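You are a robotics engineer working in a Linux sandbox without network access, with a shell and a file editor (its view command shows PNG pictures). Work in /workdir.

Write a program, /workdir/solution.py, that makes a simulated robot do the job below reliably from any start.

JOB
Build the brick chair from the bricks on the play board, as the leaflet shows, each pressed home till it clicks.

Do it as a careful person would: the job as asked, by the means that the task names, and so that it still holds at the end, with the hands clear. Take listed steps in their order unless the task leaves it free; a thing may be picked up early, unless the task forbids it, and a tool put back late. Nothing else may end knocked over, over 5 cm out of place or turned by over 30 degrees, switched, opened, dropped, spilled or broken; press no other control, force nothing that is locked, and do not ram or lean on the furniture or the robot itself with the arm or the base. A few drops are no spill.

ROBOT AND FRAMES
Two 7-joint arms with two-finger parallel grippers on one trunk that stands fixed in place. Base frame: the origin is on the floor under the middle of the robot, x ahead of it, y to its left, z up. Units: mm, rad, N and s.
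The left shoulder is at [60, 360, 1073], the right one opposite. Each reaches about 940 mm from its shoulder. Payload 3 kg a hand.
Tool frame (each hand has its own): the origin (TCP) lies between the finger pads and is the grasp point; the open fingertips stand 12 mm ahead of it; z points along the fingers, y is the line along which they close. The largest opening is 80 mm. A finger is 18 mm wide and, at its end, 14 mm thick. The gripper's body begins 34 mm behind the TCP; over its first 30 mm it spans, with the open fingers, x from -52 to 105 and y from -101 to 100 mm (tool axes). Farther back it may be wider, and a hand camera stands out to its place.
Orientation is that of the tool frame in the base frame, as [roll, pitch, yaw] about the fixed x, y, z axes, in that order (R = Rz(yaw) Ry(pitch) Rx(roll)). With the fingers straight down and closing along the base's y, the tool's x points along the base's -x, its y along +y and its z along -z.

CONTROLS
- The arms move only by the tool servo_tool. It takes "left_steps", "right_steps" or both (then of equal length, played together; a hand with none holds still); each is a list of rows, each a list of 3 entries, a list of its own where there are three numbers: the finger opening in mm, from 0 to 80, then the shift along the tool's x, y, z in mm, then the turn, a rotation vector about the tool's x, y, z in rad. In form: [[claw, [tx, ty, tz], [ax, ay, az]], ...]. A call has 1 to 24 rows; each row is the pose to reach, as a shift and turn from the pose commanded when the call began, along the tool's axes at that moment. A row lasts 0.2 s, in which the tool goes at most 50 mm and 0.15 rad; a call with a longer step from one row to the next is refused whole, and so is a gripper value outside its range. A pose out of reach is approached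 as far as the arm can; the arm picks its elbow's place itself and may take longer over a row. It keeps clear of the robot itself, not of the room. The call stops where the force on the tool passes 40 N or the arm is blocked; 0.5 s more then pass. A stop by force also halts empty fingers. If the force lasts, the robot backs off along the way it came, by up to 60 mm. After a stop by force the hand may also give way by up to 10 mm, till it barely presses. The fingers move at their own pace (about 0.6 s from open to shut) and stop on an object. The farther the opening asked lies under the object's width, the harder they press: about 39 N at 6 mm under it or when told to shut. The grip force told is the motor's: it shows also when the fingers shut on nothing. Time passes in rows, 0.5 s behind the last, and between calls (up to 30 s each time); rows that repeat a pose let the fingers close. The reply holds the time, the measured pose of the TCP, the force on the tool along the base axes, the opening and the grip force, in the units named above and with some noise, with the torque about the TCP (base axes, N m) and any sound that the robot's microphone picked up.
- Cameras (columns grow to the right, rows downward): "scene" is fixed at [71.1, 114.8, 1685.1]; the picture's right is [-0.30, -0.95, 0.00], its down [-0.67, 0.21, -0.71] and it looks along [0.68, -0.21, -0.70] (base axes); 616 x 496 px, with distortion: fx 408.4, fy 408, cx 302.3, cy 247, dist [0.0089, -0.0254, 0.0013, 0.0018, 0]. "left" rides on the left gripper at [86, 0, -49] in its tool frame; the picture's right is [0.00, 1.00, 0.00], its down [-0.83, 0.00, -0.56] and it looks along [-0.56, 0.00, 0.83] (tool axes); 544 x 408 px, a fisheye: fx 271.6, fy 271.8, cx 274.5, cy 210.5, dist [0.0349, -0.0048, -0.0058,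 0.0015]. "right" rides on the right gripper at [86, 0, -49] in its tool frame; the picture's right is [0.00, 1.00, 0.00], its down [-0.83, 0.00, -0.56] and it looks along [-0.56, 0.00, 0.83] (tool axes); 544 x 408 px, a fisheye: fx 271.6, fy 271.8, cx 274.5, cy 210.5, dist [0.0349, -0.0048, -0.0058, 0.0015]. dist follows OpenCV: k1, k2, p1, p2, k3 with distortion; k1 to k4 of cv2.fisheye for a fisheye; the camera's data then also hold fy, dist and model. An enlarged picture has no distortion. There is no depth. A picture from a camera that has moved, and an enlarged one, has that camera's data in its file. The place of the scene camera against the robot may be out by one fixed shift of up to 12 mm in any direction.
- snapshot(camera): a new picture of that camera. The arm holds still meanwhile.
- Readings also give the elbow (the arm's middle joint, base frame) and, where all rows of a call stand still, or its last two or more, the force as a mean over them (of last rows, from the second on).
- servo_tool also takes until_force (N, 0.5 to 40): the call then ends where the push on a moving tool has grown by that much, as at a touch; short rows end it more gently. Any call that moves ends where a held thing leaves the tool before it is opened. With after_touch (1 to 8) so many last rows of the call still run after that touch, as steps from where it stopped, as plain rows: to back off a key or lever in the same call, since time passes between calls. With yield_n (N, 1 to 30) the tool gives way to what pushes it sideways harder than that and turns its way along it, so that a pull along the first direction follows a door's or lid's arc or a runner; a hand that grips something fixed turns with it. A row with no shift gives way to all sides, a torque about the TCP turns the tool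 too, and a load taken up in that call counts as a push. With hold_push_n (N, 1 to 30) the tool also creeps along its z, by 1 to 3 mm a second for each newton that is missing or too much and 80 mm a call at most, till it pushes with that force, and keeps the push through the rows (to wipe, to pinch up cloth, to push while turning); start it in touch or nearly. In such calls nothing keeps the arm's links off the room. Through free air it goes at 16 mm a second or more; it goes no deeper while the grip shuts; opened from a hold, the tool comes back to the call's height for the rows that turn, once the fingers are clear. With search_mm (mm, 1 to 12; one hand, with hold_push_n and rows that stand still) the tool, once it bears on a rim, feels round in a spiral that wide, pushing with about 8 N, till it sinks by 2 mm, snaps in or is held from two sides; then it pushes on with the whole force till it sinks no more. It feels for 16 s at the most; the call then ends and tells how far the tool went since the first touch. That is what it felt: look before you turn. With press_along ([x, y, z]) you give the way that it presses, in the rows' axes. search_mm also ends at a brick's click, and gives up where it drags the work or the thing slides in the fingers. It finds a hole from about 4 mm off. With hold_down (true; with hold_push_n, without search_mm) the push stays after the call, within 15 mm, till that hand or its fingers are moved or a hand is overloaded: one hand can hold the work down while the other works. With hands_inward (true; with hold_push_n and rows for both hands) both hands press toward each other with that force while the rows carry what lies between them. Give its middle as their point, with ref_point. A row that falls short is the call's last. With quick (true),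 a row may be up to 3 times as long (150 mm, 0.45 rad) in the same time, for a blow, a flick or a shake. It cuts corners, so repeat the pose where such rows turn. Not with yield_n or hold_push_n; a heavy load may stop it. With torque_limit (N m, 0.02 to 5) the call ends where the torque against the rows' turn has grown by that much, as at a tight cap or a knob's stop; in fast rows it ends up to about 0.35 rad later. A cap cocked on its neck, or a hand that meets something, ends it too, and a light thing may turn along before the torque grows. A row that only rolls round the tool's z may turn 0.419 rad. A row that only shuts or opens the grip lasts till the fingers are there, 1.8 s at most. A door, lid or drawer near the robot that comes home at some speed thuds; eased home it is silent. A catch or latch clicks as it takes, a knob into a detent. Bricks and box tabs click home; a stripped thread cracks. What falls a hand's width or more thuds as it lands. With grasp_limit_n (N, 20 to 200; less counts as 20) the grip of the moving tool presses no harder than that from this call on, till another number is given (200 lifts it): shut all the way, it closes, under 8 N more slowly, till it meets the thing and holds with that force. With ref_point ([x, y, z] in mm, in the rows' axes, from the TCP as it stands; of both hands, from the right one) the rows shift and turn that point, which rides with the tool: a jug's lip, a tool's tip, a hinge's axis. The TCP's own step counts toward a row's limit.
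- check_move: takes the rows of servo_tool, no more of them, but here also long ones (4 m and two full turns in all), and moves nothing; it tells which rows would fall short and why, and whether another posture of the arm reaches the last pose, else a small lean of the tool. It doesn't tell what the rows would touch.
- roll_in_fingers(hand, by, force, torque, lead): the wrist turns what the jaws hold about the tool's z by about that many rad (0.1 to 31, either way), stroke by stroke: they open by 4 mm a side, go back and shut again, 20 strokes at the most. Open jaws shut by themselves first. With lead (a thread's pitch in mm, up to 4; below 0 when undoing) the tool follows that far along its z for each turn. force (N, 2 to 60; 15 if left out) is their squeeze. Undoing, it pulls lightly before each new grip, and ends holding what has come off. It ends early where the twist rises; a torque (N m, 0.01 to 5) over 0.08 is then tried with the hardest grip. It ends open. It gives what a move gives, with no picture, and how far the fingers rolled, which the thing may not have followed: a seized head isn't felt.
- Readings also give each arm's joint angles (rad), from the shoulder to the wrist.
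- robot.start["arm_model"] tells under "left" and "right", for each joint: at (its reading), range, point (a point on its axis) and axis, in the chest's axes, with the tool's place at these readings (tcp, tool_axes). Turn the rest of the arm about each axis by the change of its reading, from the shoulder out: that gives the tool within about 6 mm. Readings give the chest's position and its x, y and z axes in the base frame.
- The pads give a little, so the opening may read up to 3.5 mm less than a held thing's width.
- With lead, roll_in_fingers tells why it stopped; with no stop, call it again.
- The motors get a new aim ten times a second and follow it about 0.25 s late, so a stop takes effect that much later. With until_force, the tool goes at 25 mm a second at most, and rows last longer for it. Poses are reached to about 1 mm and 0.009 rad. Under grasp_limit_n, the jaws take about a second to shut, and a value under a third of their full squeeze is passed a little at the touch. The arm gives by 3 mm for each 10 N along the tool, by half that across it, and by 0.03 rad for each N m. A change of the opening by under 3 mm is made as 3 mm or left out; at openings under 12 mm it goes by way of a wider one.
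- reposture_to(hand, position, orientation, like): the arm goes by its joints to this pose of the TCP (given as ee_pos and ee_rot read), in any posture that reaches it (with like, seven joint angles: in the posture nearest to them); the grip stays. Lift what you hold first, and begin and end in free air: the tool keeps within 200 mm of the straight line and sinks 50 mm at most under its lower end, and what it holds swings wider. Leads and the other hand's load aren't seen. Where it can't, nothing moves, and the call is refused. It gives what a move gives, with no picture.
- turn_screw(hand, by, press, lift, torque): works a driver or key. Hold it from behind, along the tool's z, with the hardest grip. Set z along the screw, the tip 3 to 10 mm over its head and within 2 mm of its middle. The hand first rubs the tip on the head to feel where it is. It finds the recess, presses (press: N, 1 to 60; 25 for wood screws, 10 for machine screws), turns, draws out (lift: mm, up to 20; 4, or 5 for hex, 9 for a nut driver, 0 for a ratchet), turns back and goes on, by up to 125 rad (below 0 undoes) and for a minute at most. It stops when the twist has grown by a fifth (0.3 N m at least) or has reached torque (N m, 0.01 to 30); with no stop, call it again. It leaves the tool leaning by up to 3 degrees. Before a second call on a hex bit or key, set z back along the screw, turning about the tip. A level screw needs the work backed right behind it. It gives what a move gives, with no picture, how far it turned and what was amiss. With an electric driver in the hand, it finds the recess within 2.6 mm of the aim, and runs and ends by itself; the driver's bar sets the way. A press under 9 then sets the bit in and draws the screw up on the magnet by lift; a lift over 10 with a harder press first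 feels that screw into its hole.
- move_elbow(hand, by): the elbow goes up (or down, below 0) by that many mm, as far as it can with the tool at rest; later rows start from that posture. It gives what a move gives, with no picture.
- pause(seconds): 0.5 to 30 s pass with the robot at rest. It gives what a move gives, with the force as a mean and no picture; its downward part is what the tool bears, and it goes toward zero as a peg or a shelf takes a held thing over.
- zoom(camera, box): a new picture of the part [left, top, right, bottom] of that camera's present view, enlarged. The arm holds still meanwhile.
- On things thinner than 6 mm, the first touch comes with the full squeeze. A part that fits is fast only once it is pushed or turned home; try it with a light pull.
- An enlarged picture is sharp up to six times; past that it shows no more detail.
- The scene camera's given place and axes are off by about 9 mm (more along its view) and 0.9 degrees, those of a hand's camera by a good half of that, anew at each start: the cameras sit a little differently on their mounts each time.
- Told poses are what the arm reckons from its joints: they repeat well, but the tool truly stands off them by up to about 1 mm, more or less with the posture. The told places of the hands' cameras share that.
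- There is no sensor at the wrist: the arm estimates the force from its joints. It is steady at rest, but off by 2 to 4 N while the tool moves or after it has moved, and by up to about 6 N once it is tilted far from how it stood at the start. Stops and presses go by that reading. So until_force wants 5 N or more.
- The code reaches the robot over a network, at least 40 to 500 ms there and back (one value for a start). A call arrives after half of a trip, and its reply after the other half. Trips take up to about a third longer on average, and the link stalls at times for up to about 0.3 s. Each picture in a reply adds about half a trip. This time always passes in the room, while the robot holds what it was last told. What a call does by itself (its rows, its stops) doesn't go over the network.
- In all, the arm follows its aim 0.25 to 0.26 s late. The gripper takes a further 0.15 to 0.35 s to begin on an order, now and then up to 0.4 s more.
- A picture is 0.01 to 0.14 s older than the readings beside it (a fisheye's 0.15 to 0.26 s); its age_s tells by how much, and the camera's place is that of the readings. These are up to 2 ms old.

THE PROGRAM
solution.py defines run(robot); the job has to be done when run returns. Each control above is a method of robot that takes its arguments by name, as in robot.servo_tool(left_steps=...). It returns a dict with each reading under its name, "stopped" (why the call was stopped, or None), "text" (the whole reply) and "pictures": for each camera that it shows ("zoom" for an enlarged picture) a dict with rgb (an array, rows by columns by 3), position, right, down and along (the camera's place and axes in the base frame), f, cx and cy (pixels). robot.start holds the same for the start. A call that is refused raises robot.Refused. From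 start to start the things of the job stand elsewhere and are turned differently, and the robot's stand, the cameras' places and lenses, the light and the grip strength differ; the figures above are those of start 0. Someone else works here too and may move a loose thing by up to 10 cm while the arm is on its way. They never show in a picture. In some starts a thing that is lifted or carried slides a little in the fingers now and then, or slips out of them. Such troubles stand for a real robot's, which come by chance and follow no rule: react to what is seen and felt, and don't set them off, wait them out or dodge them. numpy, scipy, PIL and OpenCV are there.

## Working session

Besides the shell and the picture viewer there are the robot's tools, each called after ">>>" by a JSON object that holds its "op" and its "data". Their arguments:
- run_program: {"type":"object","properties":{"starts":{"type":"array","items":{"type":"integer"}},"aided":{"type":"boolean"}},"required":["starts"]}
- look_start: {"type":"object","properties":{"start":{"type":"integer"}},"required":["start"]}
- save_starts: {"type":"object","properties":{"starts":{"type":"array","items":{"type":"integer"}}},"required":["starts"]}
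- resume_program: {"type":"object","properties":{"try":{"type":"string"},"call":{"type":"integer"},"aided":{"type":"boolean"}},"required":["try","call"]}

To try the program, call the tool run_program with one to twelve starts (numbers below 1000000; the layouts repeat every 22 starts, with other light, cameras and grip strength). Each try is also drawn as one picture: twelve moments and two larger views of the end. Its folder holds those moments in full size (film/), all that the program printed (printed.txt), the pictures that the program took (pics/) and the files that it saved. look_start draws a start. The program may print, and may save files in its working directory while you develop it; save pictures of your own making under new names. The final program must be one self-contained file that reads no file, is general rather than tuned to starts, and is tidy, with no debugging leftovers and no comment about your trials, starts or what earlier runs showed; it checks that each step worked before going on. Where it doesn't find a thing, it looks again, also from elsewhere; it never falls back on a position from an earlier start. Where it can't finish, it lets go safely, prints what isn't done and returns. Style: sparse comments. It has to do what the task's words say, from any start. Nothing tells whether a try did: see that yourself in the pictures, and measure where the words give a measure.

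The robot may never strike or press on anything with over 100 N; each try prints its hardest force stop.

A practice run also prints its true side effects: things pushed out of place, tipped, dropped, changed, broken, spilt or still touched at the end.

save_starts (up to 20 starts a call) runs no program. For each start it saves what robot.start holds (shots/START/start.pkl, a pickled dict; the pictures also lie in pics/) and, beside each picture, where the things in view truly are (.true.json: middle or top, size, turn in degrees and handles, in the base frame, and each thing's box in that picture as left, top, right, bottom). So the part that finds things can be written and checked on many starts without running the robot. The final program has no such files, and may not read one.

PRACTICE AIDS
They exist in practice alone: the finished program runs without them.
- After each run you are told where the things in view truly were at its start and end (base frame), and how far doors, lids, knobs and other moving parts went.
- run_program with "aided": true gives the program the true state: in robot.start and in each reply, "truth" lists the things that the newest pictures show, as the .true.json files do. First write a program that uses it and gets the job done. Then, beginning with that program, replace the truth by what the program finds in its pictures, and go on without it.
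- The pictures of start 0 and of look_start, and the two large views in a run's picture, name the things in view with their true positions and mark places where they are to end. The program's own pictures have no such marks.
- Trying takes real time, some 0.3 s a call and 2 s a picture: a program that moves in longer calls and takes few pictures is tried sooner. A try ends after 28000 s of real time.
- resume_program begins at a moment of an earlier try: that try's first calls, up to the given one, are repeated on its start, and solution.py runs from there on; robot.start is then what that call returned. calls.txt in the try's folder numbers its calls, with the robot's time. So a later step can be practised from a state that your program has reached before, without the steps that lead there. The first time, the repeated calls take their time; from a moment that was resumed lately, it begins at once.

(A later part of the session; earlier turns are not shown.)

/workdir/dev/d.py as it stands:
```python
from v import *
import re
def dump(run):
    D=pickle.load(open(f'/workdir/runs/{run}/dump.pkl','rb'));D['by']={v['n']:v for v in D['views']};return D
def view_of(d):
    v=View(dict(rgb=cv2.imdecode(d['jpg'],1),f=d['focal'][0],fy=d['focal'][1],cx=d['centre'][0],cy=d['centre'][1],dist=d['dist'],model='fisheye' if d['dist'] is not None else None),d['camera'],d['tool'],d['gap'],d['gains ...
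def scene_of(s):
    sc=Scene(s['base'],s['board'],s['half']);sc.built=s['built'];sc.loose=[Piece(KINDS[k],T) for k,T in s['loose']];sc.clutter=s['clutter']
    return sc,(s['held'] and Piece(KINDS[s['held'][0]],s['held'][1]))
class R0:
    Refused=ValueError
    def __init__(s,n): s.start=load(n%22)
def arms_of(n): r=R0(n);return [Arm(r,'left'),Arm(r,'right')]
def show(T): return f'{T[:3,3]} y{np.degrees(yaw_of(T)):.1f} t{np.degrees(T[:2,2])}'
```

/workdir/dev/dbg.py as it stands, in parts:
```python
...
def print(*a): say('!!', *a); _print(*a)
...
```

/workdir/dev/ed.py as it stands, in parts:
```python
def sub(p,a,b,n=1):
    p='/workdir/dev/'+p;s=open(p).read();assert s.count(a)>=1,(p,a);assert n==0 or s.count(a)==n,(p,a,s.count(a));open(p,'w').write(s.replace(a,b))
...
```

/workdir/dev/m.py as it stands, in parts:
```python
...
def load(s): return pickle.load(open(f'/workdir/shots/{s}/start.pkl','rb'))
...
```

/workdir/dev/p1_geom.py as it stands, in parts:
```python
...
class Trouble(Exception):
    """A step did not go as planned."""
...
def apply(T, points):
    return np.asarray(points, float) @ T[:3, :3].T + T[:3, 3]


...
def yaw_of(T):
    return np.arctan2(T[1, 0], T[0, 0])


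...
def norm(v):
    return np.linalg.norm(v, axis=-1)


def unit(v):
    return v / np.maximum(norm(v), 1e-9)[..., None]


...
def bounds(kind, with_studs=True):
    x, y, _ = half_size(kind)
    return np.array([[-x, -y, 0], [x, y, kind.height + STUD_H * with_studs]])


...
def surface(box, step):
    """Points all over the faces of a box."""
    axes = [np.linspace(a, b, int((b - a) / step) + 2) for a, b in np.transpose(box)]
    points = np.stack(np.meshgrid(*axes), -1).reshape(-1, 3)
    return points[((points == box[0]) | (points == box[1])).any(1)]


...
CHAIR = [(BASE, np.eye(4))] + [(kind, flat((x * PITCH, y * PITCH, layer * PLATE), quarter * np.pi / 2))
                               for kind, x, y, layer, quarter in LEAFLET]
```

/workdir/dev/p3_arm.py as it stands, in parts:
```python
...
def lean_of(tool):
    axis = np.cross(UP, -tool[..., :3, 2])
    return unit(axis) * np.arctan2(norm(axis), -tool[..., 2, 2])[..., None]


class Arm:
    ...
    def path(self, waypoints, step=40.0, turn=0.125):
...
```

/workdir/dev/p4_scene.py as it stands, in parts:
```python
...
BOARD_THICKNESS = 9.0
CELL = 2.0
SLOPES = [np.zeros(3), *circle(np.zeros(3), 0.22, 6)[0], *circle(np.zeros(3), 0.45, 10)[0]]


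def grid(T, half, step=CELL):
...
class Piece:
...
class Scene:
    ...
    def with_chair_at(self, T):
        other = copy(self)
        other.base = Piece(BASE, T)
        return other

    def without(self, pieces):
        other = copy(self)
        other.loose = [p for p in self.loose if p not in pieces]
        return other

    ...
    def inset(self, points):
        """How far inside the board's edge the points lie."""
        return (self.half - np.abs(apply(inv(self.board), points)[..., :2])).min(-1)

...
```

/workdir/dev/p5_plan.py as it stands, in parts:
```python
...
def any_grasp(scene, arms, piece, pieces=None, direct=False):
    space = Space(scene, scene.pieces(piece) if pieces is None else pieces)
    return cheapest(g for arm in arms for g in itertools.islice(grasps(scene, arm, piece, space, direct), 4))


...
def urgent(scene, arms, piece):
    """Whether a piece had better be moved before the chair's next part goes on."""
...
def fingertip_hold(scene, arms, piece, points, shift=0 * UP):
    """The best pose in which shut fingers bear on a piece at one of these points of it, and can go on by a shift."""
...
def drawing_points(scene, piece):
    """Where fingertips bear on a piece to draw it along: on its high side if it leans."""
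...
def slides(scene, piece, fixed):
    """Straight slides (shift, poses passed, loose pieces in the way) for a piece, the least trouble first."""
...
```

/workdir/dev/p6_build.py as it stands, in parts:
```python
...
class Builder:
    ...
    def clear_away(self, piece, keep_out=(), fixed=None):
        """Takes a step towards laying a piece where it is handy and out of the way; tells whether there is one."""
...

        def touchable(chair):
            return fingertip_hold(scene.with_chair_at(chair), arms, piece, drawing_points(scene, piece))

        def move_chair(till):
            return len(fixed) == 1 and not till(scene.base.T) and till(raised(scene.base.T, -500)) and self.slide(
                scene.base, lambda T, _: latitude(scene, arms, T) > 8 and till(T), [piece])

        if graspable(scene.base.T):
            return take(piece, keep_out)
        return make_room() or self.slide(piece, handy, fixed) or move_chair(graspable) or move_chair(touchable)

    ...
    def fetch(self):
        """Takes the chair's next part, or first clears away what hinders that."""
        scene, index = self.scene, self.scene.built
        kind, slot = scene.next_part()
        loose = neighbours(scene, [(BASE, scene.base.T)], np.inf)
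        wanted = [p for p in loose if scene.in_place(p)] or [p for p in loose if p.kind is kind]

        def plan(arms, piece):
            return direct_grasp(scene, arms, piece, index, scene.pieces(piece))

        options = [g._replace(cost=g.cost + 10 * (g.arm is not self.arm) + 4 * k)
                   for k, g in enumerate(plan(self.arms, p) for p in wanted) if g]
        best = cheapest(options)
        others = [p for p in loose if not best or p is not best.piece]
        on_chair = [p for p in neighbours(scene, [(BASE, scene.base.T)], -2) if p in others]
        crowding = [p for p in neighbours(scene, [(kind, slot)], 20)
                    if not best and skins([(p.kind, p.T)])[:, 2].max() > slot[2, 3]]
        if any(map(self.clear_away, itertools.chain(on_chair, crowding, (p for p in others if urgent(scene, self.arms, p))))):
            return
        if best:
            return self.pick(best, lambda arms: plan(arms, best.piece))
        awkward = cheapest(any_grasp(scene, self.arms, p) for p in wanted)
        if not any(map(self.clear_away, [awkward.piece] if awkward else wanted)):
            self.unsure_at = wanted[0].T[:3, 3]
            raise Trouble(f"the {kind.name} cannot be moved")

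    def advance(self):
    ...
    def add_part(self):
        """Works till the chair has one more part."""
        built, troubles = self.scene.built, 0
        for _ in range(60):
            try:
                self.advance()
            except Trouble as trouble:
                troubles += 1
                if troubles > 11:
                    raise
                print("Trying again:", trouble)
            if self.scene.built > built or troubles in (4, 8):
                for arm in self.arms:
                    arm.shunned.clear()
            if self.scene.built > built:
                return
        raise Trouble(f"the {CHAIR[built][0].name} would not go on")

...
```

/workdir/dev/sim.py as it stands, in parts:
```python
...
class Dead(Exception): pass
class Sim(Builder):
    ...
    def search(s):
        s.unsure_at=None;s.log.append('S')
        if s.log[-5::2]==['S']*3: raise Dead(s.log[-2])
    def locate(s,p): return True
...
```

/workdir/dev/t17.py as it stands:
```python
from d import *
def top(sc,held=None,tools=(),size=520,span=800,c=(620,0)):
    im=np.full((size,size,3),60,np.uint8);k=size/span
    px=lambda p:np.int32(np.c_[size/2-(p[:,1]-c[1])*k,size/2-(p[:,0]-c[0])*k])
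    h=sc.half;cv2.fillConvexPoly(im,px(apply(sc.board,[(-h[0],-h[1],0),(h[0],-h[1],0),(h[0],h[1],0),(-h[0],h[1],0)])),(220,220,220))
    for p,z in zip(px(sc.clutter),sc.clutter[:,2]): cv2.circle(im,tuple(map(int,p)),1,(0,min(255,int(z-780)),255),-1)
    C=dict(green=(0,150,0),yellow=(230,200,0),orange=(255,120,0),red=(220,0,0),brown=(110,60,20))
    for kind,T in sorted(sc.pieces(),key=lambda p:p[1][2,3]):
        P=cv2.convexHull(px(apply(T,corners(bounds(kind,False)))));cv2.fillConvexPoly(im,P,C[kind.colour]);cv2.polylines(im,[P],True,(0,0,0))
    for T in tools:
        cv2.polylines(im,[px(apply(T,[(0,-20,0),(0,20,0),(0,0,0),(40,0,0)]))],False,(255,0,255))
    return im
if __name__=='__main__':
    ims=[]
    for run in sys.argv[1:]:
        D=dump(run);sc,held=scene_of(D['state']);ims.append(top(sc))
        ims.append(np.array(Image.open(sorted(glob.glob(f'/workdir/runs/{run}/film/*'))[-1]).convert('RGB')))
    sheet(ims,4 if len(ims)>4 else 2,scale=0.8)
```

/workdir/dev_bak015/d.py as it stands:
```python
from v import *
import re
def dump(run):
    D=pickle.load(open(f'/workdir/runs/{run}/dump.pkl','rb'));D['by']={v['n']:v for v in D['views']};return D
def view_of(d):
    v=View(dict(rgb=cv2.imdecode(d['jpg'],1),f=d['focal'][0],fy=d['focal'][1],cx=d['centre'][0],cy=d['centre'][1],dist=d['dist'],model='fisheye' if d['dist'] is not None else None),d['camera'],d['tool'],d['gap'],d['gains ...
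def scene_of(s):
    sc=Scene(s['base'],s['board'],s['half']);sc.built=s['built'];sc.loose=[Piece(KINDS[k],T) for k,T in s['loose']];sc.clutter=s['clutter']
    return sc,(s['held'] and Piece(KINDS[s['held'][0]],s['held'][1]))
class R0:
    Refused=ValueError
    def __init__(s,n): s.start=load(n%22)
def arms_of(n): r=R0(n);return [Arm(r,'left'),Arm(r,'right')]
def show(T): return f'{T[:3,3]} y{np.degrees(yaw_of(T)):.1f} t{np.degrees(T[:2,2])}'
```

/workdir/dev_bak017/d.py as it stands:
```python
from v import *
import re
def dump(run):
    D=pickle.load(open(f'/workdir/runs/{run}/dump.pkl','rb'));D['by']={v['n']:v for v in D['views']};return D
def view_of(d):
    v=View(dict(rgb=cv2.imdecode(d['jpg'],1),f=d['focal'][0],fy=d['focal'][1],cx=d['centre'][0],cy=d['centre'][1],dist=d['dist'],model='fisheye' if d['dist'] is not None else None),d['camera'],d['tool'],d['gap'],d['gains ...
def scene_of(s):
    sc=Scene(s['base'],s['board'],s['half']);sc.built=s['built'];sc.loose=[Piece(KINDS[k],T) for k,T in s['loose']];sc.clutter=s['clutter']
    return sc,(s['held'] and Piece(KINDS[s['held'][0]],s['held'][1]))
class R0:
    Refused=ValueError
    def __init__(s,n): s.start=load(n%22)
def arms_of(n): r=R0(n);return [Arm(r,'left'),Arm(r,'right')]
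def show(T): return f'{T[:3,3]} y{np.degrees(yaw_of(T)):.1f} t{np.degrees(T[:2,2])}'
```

```bash
cd /workdir/dev; cat sf.py; cat t39.py; grep FAIL /tmp/r_moved.txt; tail -3 /tmp/r_moved.txt; ls /tmp/fail_moved_2*
```

```text
from t17 import *
ims=[]
for f in sys.argv[1:]:
    n,st=pickle.load(open(f,'rb'));sc,_=scene_of(st);im=top(sc,span=900,c=(680,0));cv2.putText(im,f[10:-4]+' '+CHAIR[sc.built][0].name,(5,510),0,.5,(255,255,255));ims.append(im)
    A=arms_of(n)
    for p in sc.loose:
        if p.kind is CHAIR[sc.built][0]: print(f,show(p.T),[round(float(a.reach(downward(middle(p.kind,p.T)+5*UP,0,l*unit(np.cross(p.T[:3,3]-a.shoulder,UP)))))) for a in A for l in (0,.4,.75)])
sheet(ims,3,scale=0.8)
from d import *
n,st=pickle.load(open(sys.argv[1],'rb'));sc,_=scene_of(st);A=arms_of(n)
p=[p for p in sc.loose if p.kind is CHAIR[sc.built][0]][0]
pts=drawing_points(sc,p);h=fingertip_hold(sc,A,p,pts);print('hold',h and (h.cost,h.arm.reach(h.tool)),'inset',sc.inset(p.T[:3,3]),any_grasp(sc,A,p))
for shift,swept,bl in slides(sc,p,[sc.base]):
    g=any_grasp(sc.without([p]),A,Piece(p.kind,swept[-1][1]));h=fingertip_hold(sc,A,p,pts,shift)
    if g: print(shift,g and round(g.cost),h and round(h.cost),len(bl))
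moved 219 st 65 FAIL the brown 2x2 brick would not go on 69s 1 2 3 Ly2 Ly8 Ly8 Ly8 Ly8 Ly8 Ly8 Ly8 Ly8 Ly8 Ly8 Ly8 Ly8 Ly8 Ly8 Ly8 Ly8 Ly8 Ly8 Ly8 Ly8 Ly8 Ly8 Ly8 Ly8 Ly8 Ly8 Ly8 Ly8 Ly8
moved 225 st 3 FAIL [the yellow 2x8 brick cannot be moved] 165s Dg8 1 2 3 4 Ly2 Dr6 Dy8 5 [the yellow 2x8 brick cannot be moved] S [the yellow 2x8 brick cannot be moved] S [the yellow 2x8 brick cannot be moved] S
moved 238 st 44 FAIL [the brown 2x2 brick cannot be moved] 37s 1 2 3 Lo6 [the brown 2x2 brick cannot be moved] S [the brown 2x2 brick cannot be moved] S [the brown 2x2 brick cannot be moved] S
moved 243 st 55 FAIL [the brown 2x2 brick cannot be moved] 29s 1 2 3 [the brown 2x2 brick cannot be moved] S [the brown 2x2 brick cannot be moved] S [the brown 2x2 brick cannot be moved] S
moved 245 st 57 ok 30s Ly2 Dg8 1 2 Lb2 3 Lb2 4 5 6 7 Lr6 8 9 Ly2 Lo6 10 11 12 13 14
moved 246 st 58 ok 13s 1 2 3 4 Ly2 5 6 7 8 9 10 11 12 13 14
moved 247 st 59 ok 22s Dg8 1 2 3 4 Ly8 Ly2 Dr6 5 6 Lo6 7 8 9 10 11 12 13 14
/tmp/fail_moved_21.pkl
/tmp/fail_moved_219.pkl
/tmp/fail_moved_225.pkl
/tmp/fail_moved_238.pkl
/tmp/fail_moved_243.pkl
```

```bash
cd /workdir/dev; OMP_NUM_THREADS=1 python sf.py /tmp/fail_moved_219.pkl /tmp/fail_moved_225.pkl /tmp/fail_moved_238.pkl /tmp/fail_moved_243.pkl /tmp/fail_new_108.pkl; cat t17.py | head -40
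```

```text
/tmp/fail_moved_219.pkl [783.05 100.   785.79] y85.2 t[10.12  9.49] [34, 100, 127, -55, 12, 40]
/tmp/fail_moved_225.pkl [763.11 112.28 777.61] y134.2 t[0. 0.] [57, 122, 147, -44, 22, 50]
/tmp/fail_moved_238.pkl [681.11 295.69 779.91] y59.8 t[-0.07 -0.17] [178, 240, 260, -99, -32, -3]
/tmp/fail_moved_243.pkl [580.24 292.76 779.3 ] y73.2 t[ 0.21 -0.68] [276, 336, 347, -31, 35, 62]
/tmp/fail_new_108.pkl [ 918.58 -126.52  788.  ] y124.0 t[0. 0.] [-183, -115, -84, -86, -19, 10]
from d import *
def top(sc,held=None,tools=(),size=520,span=800,c=(620,0)):
    im=np.full((size,size,3),60,np.uint8);k=size/span
    px=lambda p:np.int32(np.c_[size/2-(p[:,1]-c[1])*k,size/2-(p[:,0]-c[0])*k])
    h=sc.half;cv2.fillConvexPoly(im,px(apply(sc.board,[(-h[0],-h[1],0),(h[0],-h[1],0),(h[0],h[1],0),(-h[0],h[1],0)])),(220,220,220))
    for p,z in zip(px(sc.clutter),sc.clutter[:,2]): cv2.circle(im,tuple(map(int,p)),1,(0,min(255,int(z-780)),255),-1)
    C=dict(green=(0,150,0),yellow=(230,200,0),orange=(255,120,0),red=(220,0,0),brown=(110,60,20))
    for kind,T in sorted(sc.pieces(),key=lambda p:p[1][2,3]):
        P=cv2.convexHull(px(apply(T,corners(bounds(kind,False)))));cv2.fillConvexPoly(im,P,C[kind.colour]);cv2.polylines(im,[P],True,(0,0,0))
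    for T in tools:
        cv2.polylines(im,[px(apply(T,[(0,-20,0),(0,20,0),(0,0,0),(40,0,0)]))],False,(255,0,255))
    return im
if __name__=='__main__':
    ims=[]
    for run in sys.argv[1:]:
        D=dump(run);sc,held=scene_of(D['state']);ims.append(top(sc))
        ims.append(np.array(Image.open(sorted(glob.glob(f'/workdir/runs/{run}/film/*'))[-1]).convert('RGB')))
    sheet(ims,4 if len(ims)>4 else 2,scale=0.8)
```

View /workdir/v/a.png

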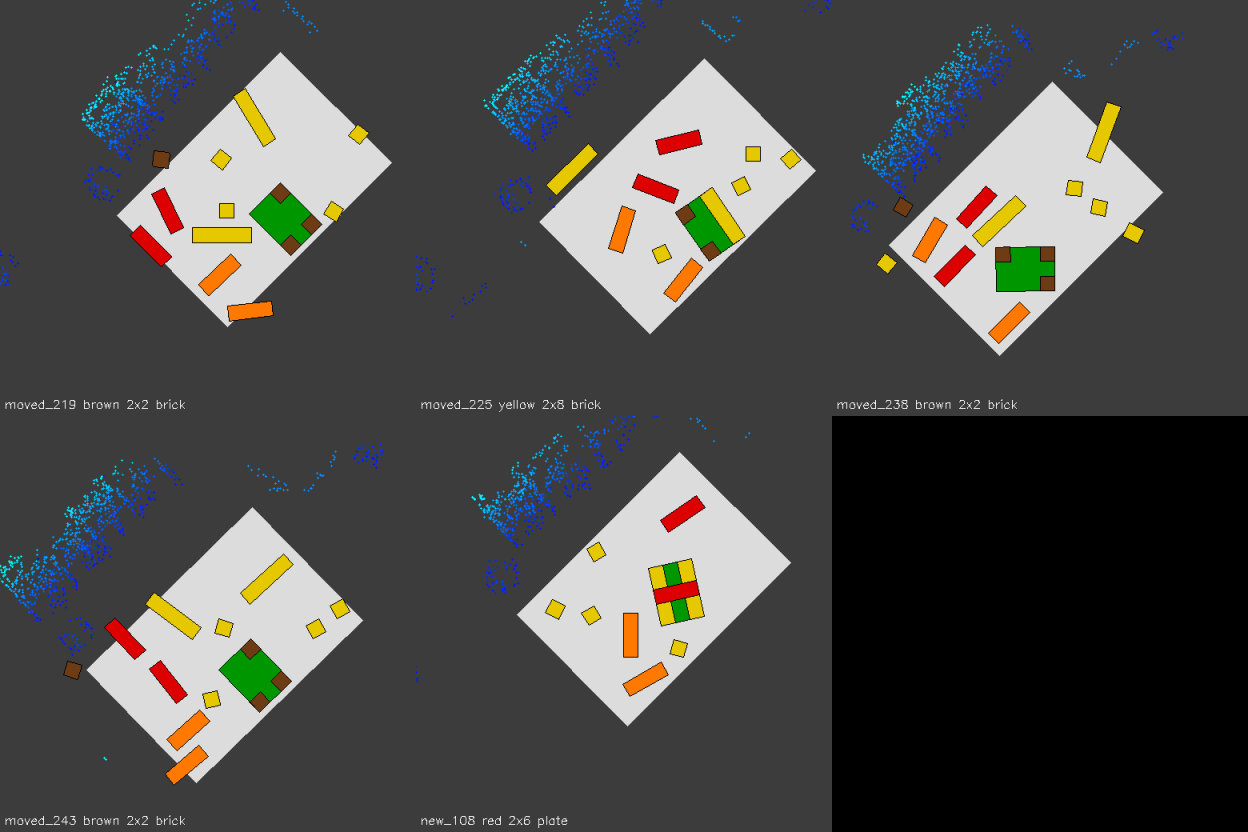

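```bash
cd /workdir/dev; cat > t42.py <<'E'
from d import *
for f in sys.argv[1:]:
    n,st=pickle.load(open(f,'rb'));sc,_=scene_of(st);A=arms_of(n)
    for a in A: a.tool=a.aim=a.parking
    p=[p for p in sc.loose if p.kind is CHAIR[sc.built][0]][0]
    print('==',f,show(p.T),'inset',sc.inset(p.T[:3,3]).round(),'board z',sc.board[2,3].round(1))
    bare=sc.without([q for q in sc.loose if q is not p])
    def desc(g): return g and (round(g.cost),g.arm.side,np.round(lean_of(g.tool),2).tolist(),round(float(yaw_of(g.tool)),2))
    print('grasp',desc(any_grasp(sc,A,p)),'bare',desc(any_grasp(bare,A,p)))
    nb=copy(bare);nb.clutter=np.zeros((0,3));print('no clutter',desc(any_grasp(nb,A,p)))
    d=norm(sc.clutter[:,:2]-p.T[:2,3]);k=np.argsort(d)[:6];print('nearest clutter',[(round(d[i]),round(sc.clutter[i,2]-sc.board[2,3])) for i in k])
    pts=drawing_points(sc,p);print('hold',desc(fingertip_hold(sc,A,p,pts)),'bare',desc(fingertip_hold(bare,A,p,pts)))
    S=slides(sc,p,[sc.base]);print(len(S),'slides')
    for shift,swept,bl in S[:14]:
        g=any_grasp(sc.without([p,*bl]),A,Piece(p.kind,swept[-1][1]));h=fingertip_hold(bare,A,p,pts,shift)
        print('  ',shift.round(),desc(g),desc(h),len(bl))
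E
OMP_NUM_THREADS=1 timeout 550 python t42.py /tmp/fail_moved_219.pkl /tmp/fail_moved_225.pkl /tmp/fail_moved_238.pkl /tmp/fail_moved_243.pkl
```

```text
== /tmp/fail_moved_219.pkl [783.05 100.   785.79] y85.2 t[10.12  9.49] inset -16.0 board z 788.5
grasp (64, 'left', [0.41, -0.13, 0.0], 1.56) bare (64, 'left', [0.41, -0.13, 0.0], 1.56)
no clutter (11, 'left', [-0.18, 0.03, 0.0], 3.06)
nearest clutter [(56, 17), (58, 17), (62, 17), (66, 33), (67, 17), (68, 33)]
hold (9, 'left', [0.0, -0.0, 0.0], -2.18) bare (9, 'left', [0.0, -0.0, 0.0], -2.18)
54 slides
   [-30.   0.   0.] (39, 'right', [-0.04, -0.45, 0.0], -0.08) (9, 'left', [0.0, -0.0, 0.0], -2.18) 0
   [-21. -21.   0.] (23, 'left', [0.15, -0.01, 0.0], 3.06) (9, 'left', [0.0, -0.0, 0.0], -2.18) 0
   [-11. -28.   0.] (11, 'left', [0.15, -0.01, 0.0], 1.49) (9, 'left', [0.0, -0.0, 0.0], -2.18) 0
   [ -0. -30.   0.] (19, 'left', [-0.02, -0.3, 0.0], 3.06) (9, 'left', [0.0, -0.0, 0.0], -2.18) 0
   [-28. -11.   0.] (38, 'left', [0.14, -0.16, 0.0], -0.11) (9, 'left', [0.0, -0.0, 0.0], -2.18) 0
   [-35. -35.   0.] (3, 'left', [-0.0, 0.0, 0.0], 1.49) (9, 'left', [0.0, -0.0, 0.0], -2.18) 0
   [-19. -46.   0.] (2, 'left', [-0.0, 0.0, 0.0], 1.49) (9, 'left', [0.0, -0.0, 0.0], -2.18) 0
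   [ -0. -50.   0.] (11, 'left', [-0.01, -0.15, 0.0], 3.06) (9, 'left', [0.0, -0.0, 0.0], -2.18) 0
   [-53. -53.   0.] (2, 'left', [-0.0, 0.0, 0.0], 1.49) (9, 'left', [0.0, -0.0, 0.0], -2.18) 0
   [-29. -69.   0.] (2, 'left', [-0.0, 0.0, 0.0], 1.49) (9, 'left', [0.0, -0.0, 0.0], -2.18) 0
   [ -0. -75.   0.] (10, 'left', [-0.0, 0.0, 0.0], 1.49) (9, 'left', [0.0, -0.0, 0.0], -2.18) 0
   [ 29. -69.   0.] (20, 'left', [-0.02, -0.3, 0.0], 3.06) (17, 'left', [-0.07, -0.19, 0.0], -2.17) 0
   [-71. -71.   0.] (1, 'right', [0.0, -0.0, 0.0], -1.65) (9, 'left', [0.0, -0.0, 0.0], -2.18) 0
   [-38. -92.   0.] (4, 'left', [-0.0, -0.0, 0.0], 3.06) (9, 'left', [0.0, -0.0, 0.0], -2.18) 0
== /tmp/fail_moved_225.pkl [763.11 112.28 777.61] y134.2 t[0. 0.] inset -31.0 board z 786.6
grasp None bare None
no clutter (0, 'left', [-0.0, -0.0, 0.0], 2.34)
nearest clutter [(79, 15), (89, 15), (89, 15), (92, 16), (94, 16), (94, 11)]
hold (0, 'left', [-0.0, -0.0, 0.0], 1.82) bare (0, 'left', [-0.0, -0.0, 0.0], 1.82)
10 slides
   [ 11. -11.   0.] None (0, 'left', [-0.0, -0.0, 0.0], 2.34) 0
   [ 21. -21.   0.] None (0, 'left', [-0.0, -0.0, 0.0], 1.82) 0
   [ 35. -36.   0.] None (0, 'left', [-0.0, -0.0, 0.0], 1.82) 0
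   [ 53. -53.   0.] None (32, 'right', [0.33, -0.5, 0.0], 0.18) 0
   [ 70. -71.   0.] None (32, 'right', [0.33, -0.5, 0.0], 0.18) 0
   [ 88. -89.   0.] None (32, 'right', [0.33, -0.5, 0.0], 0.18) 0
   [ 105. -107.    0.] None (36, 'right', [0.39, -0.58, 0.0], 0.15) 0
   [ 123. -125.    0.] None (49, 'right', [0.36, -0.48, 0.0], 2.78) 0
   [ 141. -142.    0.] None None 0
   [ 169. -171.    0.] None None 0
== /tmp/fail_moved_238.pkl [681.11 295.69 779.91] y59.8 t[-0.07 -0.17] inset -36.0 board z 788.9
grasp None bare None
no clutter (0, 'left', [0.0, -0.0, 0.0], 2.62)
nearest clutter [(23, 9), (23, 29), (25, 17), (31, 9), (31, 29), (34, 17)]
hold None bare None
5 slides
   [-11.  11.   0.] None None 0
   [-21.  21.   0.] None None 0
   [-35.  35.   0.] None None 0
   [-53.  53.   0.] None None 0
   [-115.   48.    0.] (17, 'left', [0.13, -0.08, 0.0], -2.1) None 1
== /tmp/fail_moved_243.pkl [580.24 292.76 779.3 ] y73.2 t[ 0.21 -0.68] inset -22.0 board z 788.3
grasp None bare None
no clutter (1, 'left', [0.01, 0.0, -0.0], 2.85)
nearest clutter [(33, 17), (43, 17), (44, 32), (46, 17), (47, 17), (49, 32)]
hold None bare None
15 slides
   [-11. -10.   0.] None None 0
   [ 10. -11.   0.] None None 0
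   [-21. -21.   0.] None None 0
   [-36. -35.   0.] None None 0
   [-54. -52.   0.] (28, 'right', [0.1, 0.29, -0.0], 2.85) None 0
   [-72. -70.   0.] (22, 'right', [0.3, -0.08, 0.0], -1.87) None 0
   [-89. -87.   0.] (26, 'right', [0.1, 0.29, -0.0], 2.85) None 0
   [-107. -105.    0.] (33, 'right', [0.14, 0.43, -0.0], 2.85) None 0
   [-125. -122.    0.] (12, 'right', [0.06, 0.15, -0.0], -0.29) None 0
   [-143. -140.    0.] (16, 'right', [0.06, 0.15, -0.0], -0.29) None 0
   [-172. -168.    0.] (4, 'right', [0.01, 0.0, -0.0], -1.86) None 0
   [ 105. -107.    0.] None None 1
   [ 122. -125.    0.] None None 1
   [ 140. -143.    0.] (20, 'right', [0.3, -0.08, 0.0], -1.87) None 2
```

```bash
cd /workdir/dev; cat ed.py; cat d.py | head -40; cat mk.sh; grep -n "380, 9" p*.py; grep -n "clutter" p*.py
```

```text
def sub(p,a,b,n=1):
    p='/workdir/dev/'+p;s=open(p).read();assert s.count(a)>=1,(p,a);assert n==0 or s.count(a)==n,(p,a,s.count(a));open(p,'w').write(s.replace(a,b))
def between(p,a,b,new):
    p='/workdir/dev/'+p;s=open(p).read();i=s.index(a);j=s.index(b,i) if b else len(s);open(p,'w').write(s[:i]+new+s[j:])
from v import *
import re
def dump(run):
    D=pickle.load(open(f'/workdir/runs/{run}/dump.pkl','rb'));D['by']={v['n']:v for v in D['views']};return D
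def view_of(d):
    v=View(dict(rgb=cv2.imdecode(d['jpg'],1),f=d['focal'][0],fy=d['focal'][1],cx=d['centre'][0],cy=d['centre'][1],dist=d['dist'],model='fisheye' if d['dist'] is not None else None),d['camera'],d['tool'],d['gap'],d['gains']);return v
def scene_of(s):
    sc=Scene(s['base'],s['board'],s['half']);sc.built=s['built'];sc.loose=[Piece(KINDS[k],T) for k,T in s['loose']];sc.clutter=s['clutter']
    return sc,(s['held'] and Piece(KINDS[s['held'][0]],s['held'][1]))
class R0:
    Refused=ValueError
    def __init__(s,n): s.start=load(n%22)
def arms_of(n): r=R0(n);return [Arm(r,'left'),Arm(r,'right')]
def show(T): return f'{T[:3,3]} y{np.degrees(yaw_of(T)):.1f} t{np.degrees(T[:2,2])}'
#!/bin/sh
cd /workdir/dev; cat p[0-9]_*.py "$@" > ../solution.py; python3 -m pyflakes ../solution.py 2>/dev/null | head; python3 -c "compile(open('/workdir/solution.py').read(),'s','exec')"
p5_plan.py:37:        for points, radius, margins in ((self.points, 170, [0.5] * 3 + [3] * 4), (self.scene.clutter, 380, 9)):
p4_scene.py:161:        self.built, self.loose, self.clutter = 1, [], np.zeros((0, 3))
p4_scene.py:215:    def set_clutter(self, points):
p4_scene.py:222:        self.clutter = points[np.unique(np.rint(points / 12), axis=0, return_index=True)[1]]
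p4_scene.py:226:        self.clutter = self.clutter[box_distance(apply(inv(piece.T), self.clutter), bounds(piece.kind)) > 25]
p5_plan.py:37:        for points, radius, margins in ((self.points, 170, [0.5] * 3 + [3] * 4), (self.scene.clutter, 380, 9)):
p5_plan.py:195:    gaps = cKDTree(np.vstack([space.points, scene.clutter, *keep_out])[:, :2]).query(feet[..., :2])[0].min(1) - 10
p5_plan.py:277:    walls = np.vstack([skins([(p.kind, p.T) for p in fixed]), scene.clutter[scene.clutter[:, 2] < piece.T[2, 3] + 50]])
p6_build.py:96:        self.scene.set_clutter(np.vstack(points))
```

```bash
cd /workdir/dev; cat > /tmp/e.py <<'E'
import sys;sys.path.insert(0,'/workdir/dev')
from ed import *
sub('p5_plan.py',"(self.scene.clutter, 380, 9))","(self.scene.clutter, 380, self.scene.berth))")
sub('p4_scene.py',"        self.built, self.loose, self.clutter = 1, [], np.zeros((0, 3))\n","        self.built, self.loose, self.clutter, self.berth = 1, [], np.zeros((0, 3)), BERTH\n")
sub('p4_scene.py',"CELL = 2.0\n","CELL = 2.0\n# What the hand keeps from other things' points, which scatter by a centimetre or so.\nBERTH = 9.0\n")
E
python /tmp/e.py; cat v.py | head -20; cat > t43.py <<'E'
from d import *
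for f in sys.argv[1:]:
    n,st=pickle.load(open(f,'rb'));sc,_=scene_of(st);A=arms_of(n)
    for a in A: a.tool=a.aim=a.parking
    p=[p for p in sc.loose if p.kind is CHAIR[sc.built][0]][0]
    def desc(g): return g and (round(g.cost),g.arm.side,np.round(lean_of(g.tool),2).tolist(),round(float(yaw_of(g.tool)),2))
    for b in (9,5,1,-3,-7):
        sc.berth=b
        print(f[10:],b,'grasp',desc(any_grasp(sc,A,p)),'hold',desc(fingertip_hold(sc,A,p,drawing_points(sc,p))))
E
./mk.sh; OMP_NUM_THREADS=1 timeout 550 python t43.py /tmp/fail_moved_225.pkl /tmp/fail_moved_238.pkl /tmp/fail_moved_243.pkl
```

```text
import sys,pickle,json,glob,time
from PIL import Image
for f in sorted(glob.glob('/workdir/dev/p[0-9]_*.py')): exec(compile(open(f).read(),f,'exec'))
from m import sheet,truth,load
np.set_printoptions(precision=2,suppress=True,linewidth=200)
def kind_of(t):
    return [k for k in KINDS if k.colour in t['name'] and sorted([k.nx*16,k.ny*16])==sorted(t['size'][:2]) and abs(k.height+4.2-t['size'][2])<2][0]
def true_pose(t):
    k=kind_of(t); y=np.radians(t['yaw'])+(np.pi/2 if k is BASE else 0)
    return flat(np.array(t['centre'])-[0,0,(k.height+STUD_H)/2],y)
def draw(view,items,up=1,col=(0,255,255)):
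    im=np.clip(view.rgb*min(2.0,230/np.percentile(view.rgb,98)),0,255).astype('uint8')
    im=cv2.resize(im,None,fx=up,fy=up,interpolation=cv2.INTER_CUBIC)
    for pts in items:
        for u in (view.project(pts)+.5)*up-.5:
            if 0<=u[0]<im.shape[1]-1 and 0<=u[1]<im.shape[0]-1: im[int(u[1]+.5),int(u[0]+.5)]=col; 
            if up>1 and 0<=u[0]<im.shape[1]-2 and 0<=u[1]<im.shape[0]-2: im[int(u[1]):int(u[1])+2,int(u[0]):int(u[0])+2]=col
    return im
def hyps(view,kind,c,tilts=((0,0),),n=None):
    out=[]
moved_225.pkl 9 grasp None hold (0, 'left', [-0.0, -0.0, 0.0], 1.82)
moved_225.pkl 5 grasp (77, 'left', [0.13, 0.07, -0.0], 2.04) hold (0, 'left', [-0.0, -0.0, 0.0], 1.82)
moved_225.pkl 1 grasp (36, 'left', [0.11, 0.1, -0.0], 2.34) hold (0, 'left', [-0.0, -0.0, 0.0], 1.82)
moved_225.pkl -3 grasp (14, 'left', [0.11, 0.1, -0.0], 2.34) hold (0, 'left', [-0.0, -0.0, 0.0], 1.82)
moved_225.pkl -7 grasp (14, 'left', [0.11, 0.1, -0.0], 2.34) hold (0, 'left', [-0.0, -0.0, 0.0], 1.82)
moved_238.pkl 9 grasp None hold None
moved_238.pkl 5 grasp None hold None
moved_238.pkl 1 grasp None hold None
moved_238.pkl -3 grasp None hold (4, 'left', [0.0, -0.0, 0.0], -2.62)
moved_238.pkl -7 grasp (58, 'left', [-0.03, -0.15, 0.0], 2.91) hold (2, 'left', [-0.0, -0.0, 0.0], 3.14)
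moved_243.pkl 9 grasp None hold None
moved_243.pkl 5 grasp None hold None
moved_243.pkl 1 grasp None hold None
moved_243.pkl -3 grasp None hold None
moved_243.pkl -7 grasp (92, 'left', [-0.74, -0.0, 0.0], -1.56) hold None
```

```bash
cd /workdir/dev; cat > /tmp/e.py <<'E'
import sys;sys.path.insert(0,'/workdir/dev')
from ed import *
sub('p6_build.py',"""        if any(map(self.clear_away, itertools.chain(on_chair, crowding, (p for p in others if urgent(scene, self.arms, p))))):
            return
""","""        around = [apply(slot, surface(bounds(kind) + [[-18], [18]], 6))]
        if (any(map(self.clear_away, on_chair)) or any(self.clear_away(p, around) for p in crowding)
                or any(self.clear_away(p) for p in others if urgent(scene, self.arms, p))):
            return
""")
sub('p6_build.py',"""            self.unsure_at = wanted[0].T[:3, 3]
            raise Trouble(f"the {kind.name} cannot be moved")
""","""            self.unsure_at, scene.berth = wanted[0].T[:3, 3], max(scene.berth - 4, -3)
            raise Trouble(f"the {kind.name} cannot be moved")
""")
sub('p6_build.py',"""        built, troubles = self.scene.built, 0
""","""        built, troubles, self.scene.berth = self.scene.built, 0, BERTH
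""")
sub('p6_build.py',"""        def touchable(chair):
            return fingertip_hold(scene.with_chair_at(chair), arms, piece, drawing_points(scene, piece))
""","""        def drawable(chair):
            inward = -80 * unit(piece.T[:3, 3] * [1, 1, 0])
            return fingertip_hold(scene.without(scene.loose).with_chair_at(chair), arms, piece, drawing_points(scene, piece), inward)
""")
sub('p6_build.py',"move_chair(touchable)","move_chair(drawable)")
sub('sim.py',"if s.log[-5::2]==['S']*3: raise Dead(s.log[-2])","if s.log[-9::2]==['S']*5: raise Dead(s.log[-2])")
E
python /tmp/e.py; ./mk.sh; export OMP_NUM_THREADS=1; tail -2 /tmp/r_moved.txt; (timeout 560 python sim.py moved '[219,225,238]' > /tmp/a.txt 2>&1 &); timeout 560 python sim.py new '[108]'; sleep 100; cat /tmp/a.txt; ls /tmp/fail_*
```

```text
moved 248 st 60 ok 15s 1 2 3 4 Ly8 Ly2 5 6 7 8 9 10 11 12 13 14
moved 249 st 62 ok 22s 1 2 3 Ly8 Lb2 4 Dy8 Ly8 Ly8 Ly2 5 6 Lr6 7 8 9 10 11 12 13 14
new 108 st 19 ok 134s Ly2 Lb2 Lo6 Ly2 1 2 3 4 Ly2 Lo6 Lo6 Dg8 Lo6 Lo6 Dr6 5 6 7 8 9 10 11 12 13 14
moved 219 st 65 ok 35s 1 2 3 Ly2 Ly8 Ly8 Lb2 4 Ly8 5 6 7 8 Ly2 9 10 11 12 13 14
moved 225 st 3 ok 90s Dg8 1 2 3 4 Ly2 Dr6 Dy8 5 [the yellow 2x8 brick cannot be moved] S Ly8 6 7 8 9 10 11 12 13 14
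moved 238 st 44 ok 62s 1 2 3 Lo6 [the brown 2x2 brick cannot be moved] S [the brown 2x2 brick cannot be moved] S Ly2 Lo6 Lb2 4 5 6 7 Lo6 8 9 10 11 12 13 14
/tmp/fail_moved_21.pkl
/tmp/fail_moved_219.pkl
/tmp/fail_moved_225.pkl
/tmp/fail_moved_238.pkl
/tmp/fail_moved_243.pkl
/tmp/fail_moved_4.pkl
/tmp/fail_moved_6.pkl
/tmp/fail_new_105.pkl
/tmp/fail_new_108.pkl
/tmp/fail_new_116.pkl
/tmp/fail_new_2.pkl
/tmp/fail_new_4.pkl
/tmp/fail_new_6.pkl
/tmp/fail_new_9.pkl
```

```bash
cd /workdir/dev; export OMP_NUM_THREADS=1; rm /tmp/fail_*; (timeout 2400 python sim.py new 'range(300,350)' > /tmp/r_new.txt 2>&1 &) ; (timeout 2400 python sim.py moved 'range(300,370)' > /tmp/r_moved.txt 2>&1 &); ./mk.sh; mkdir -p ../dev_bak022; cp p[0-9]_*.py ../dev_bak022/; cp ../solution.py ../dev_bak022/; awk 'length>130' ../solution.py
```

```text
            return fingertip_hold(scene.without(scene.loose).with_chair_at(chair), arms, piece, drawing_points(scene, piece), inward)
```

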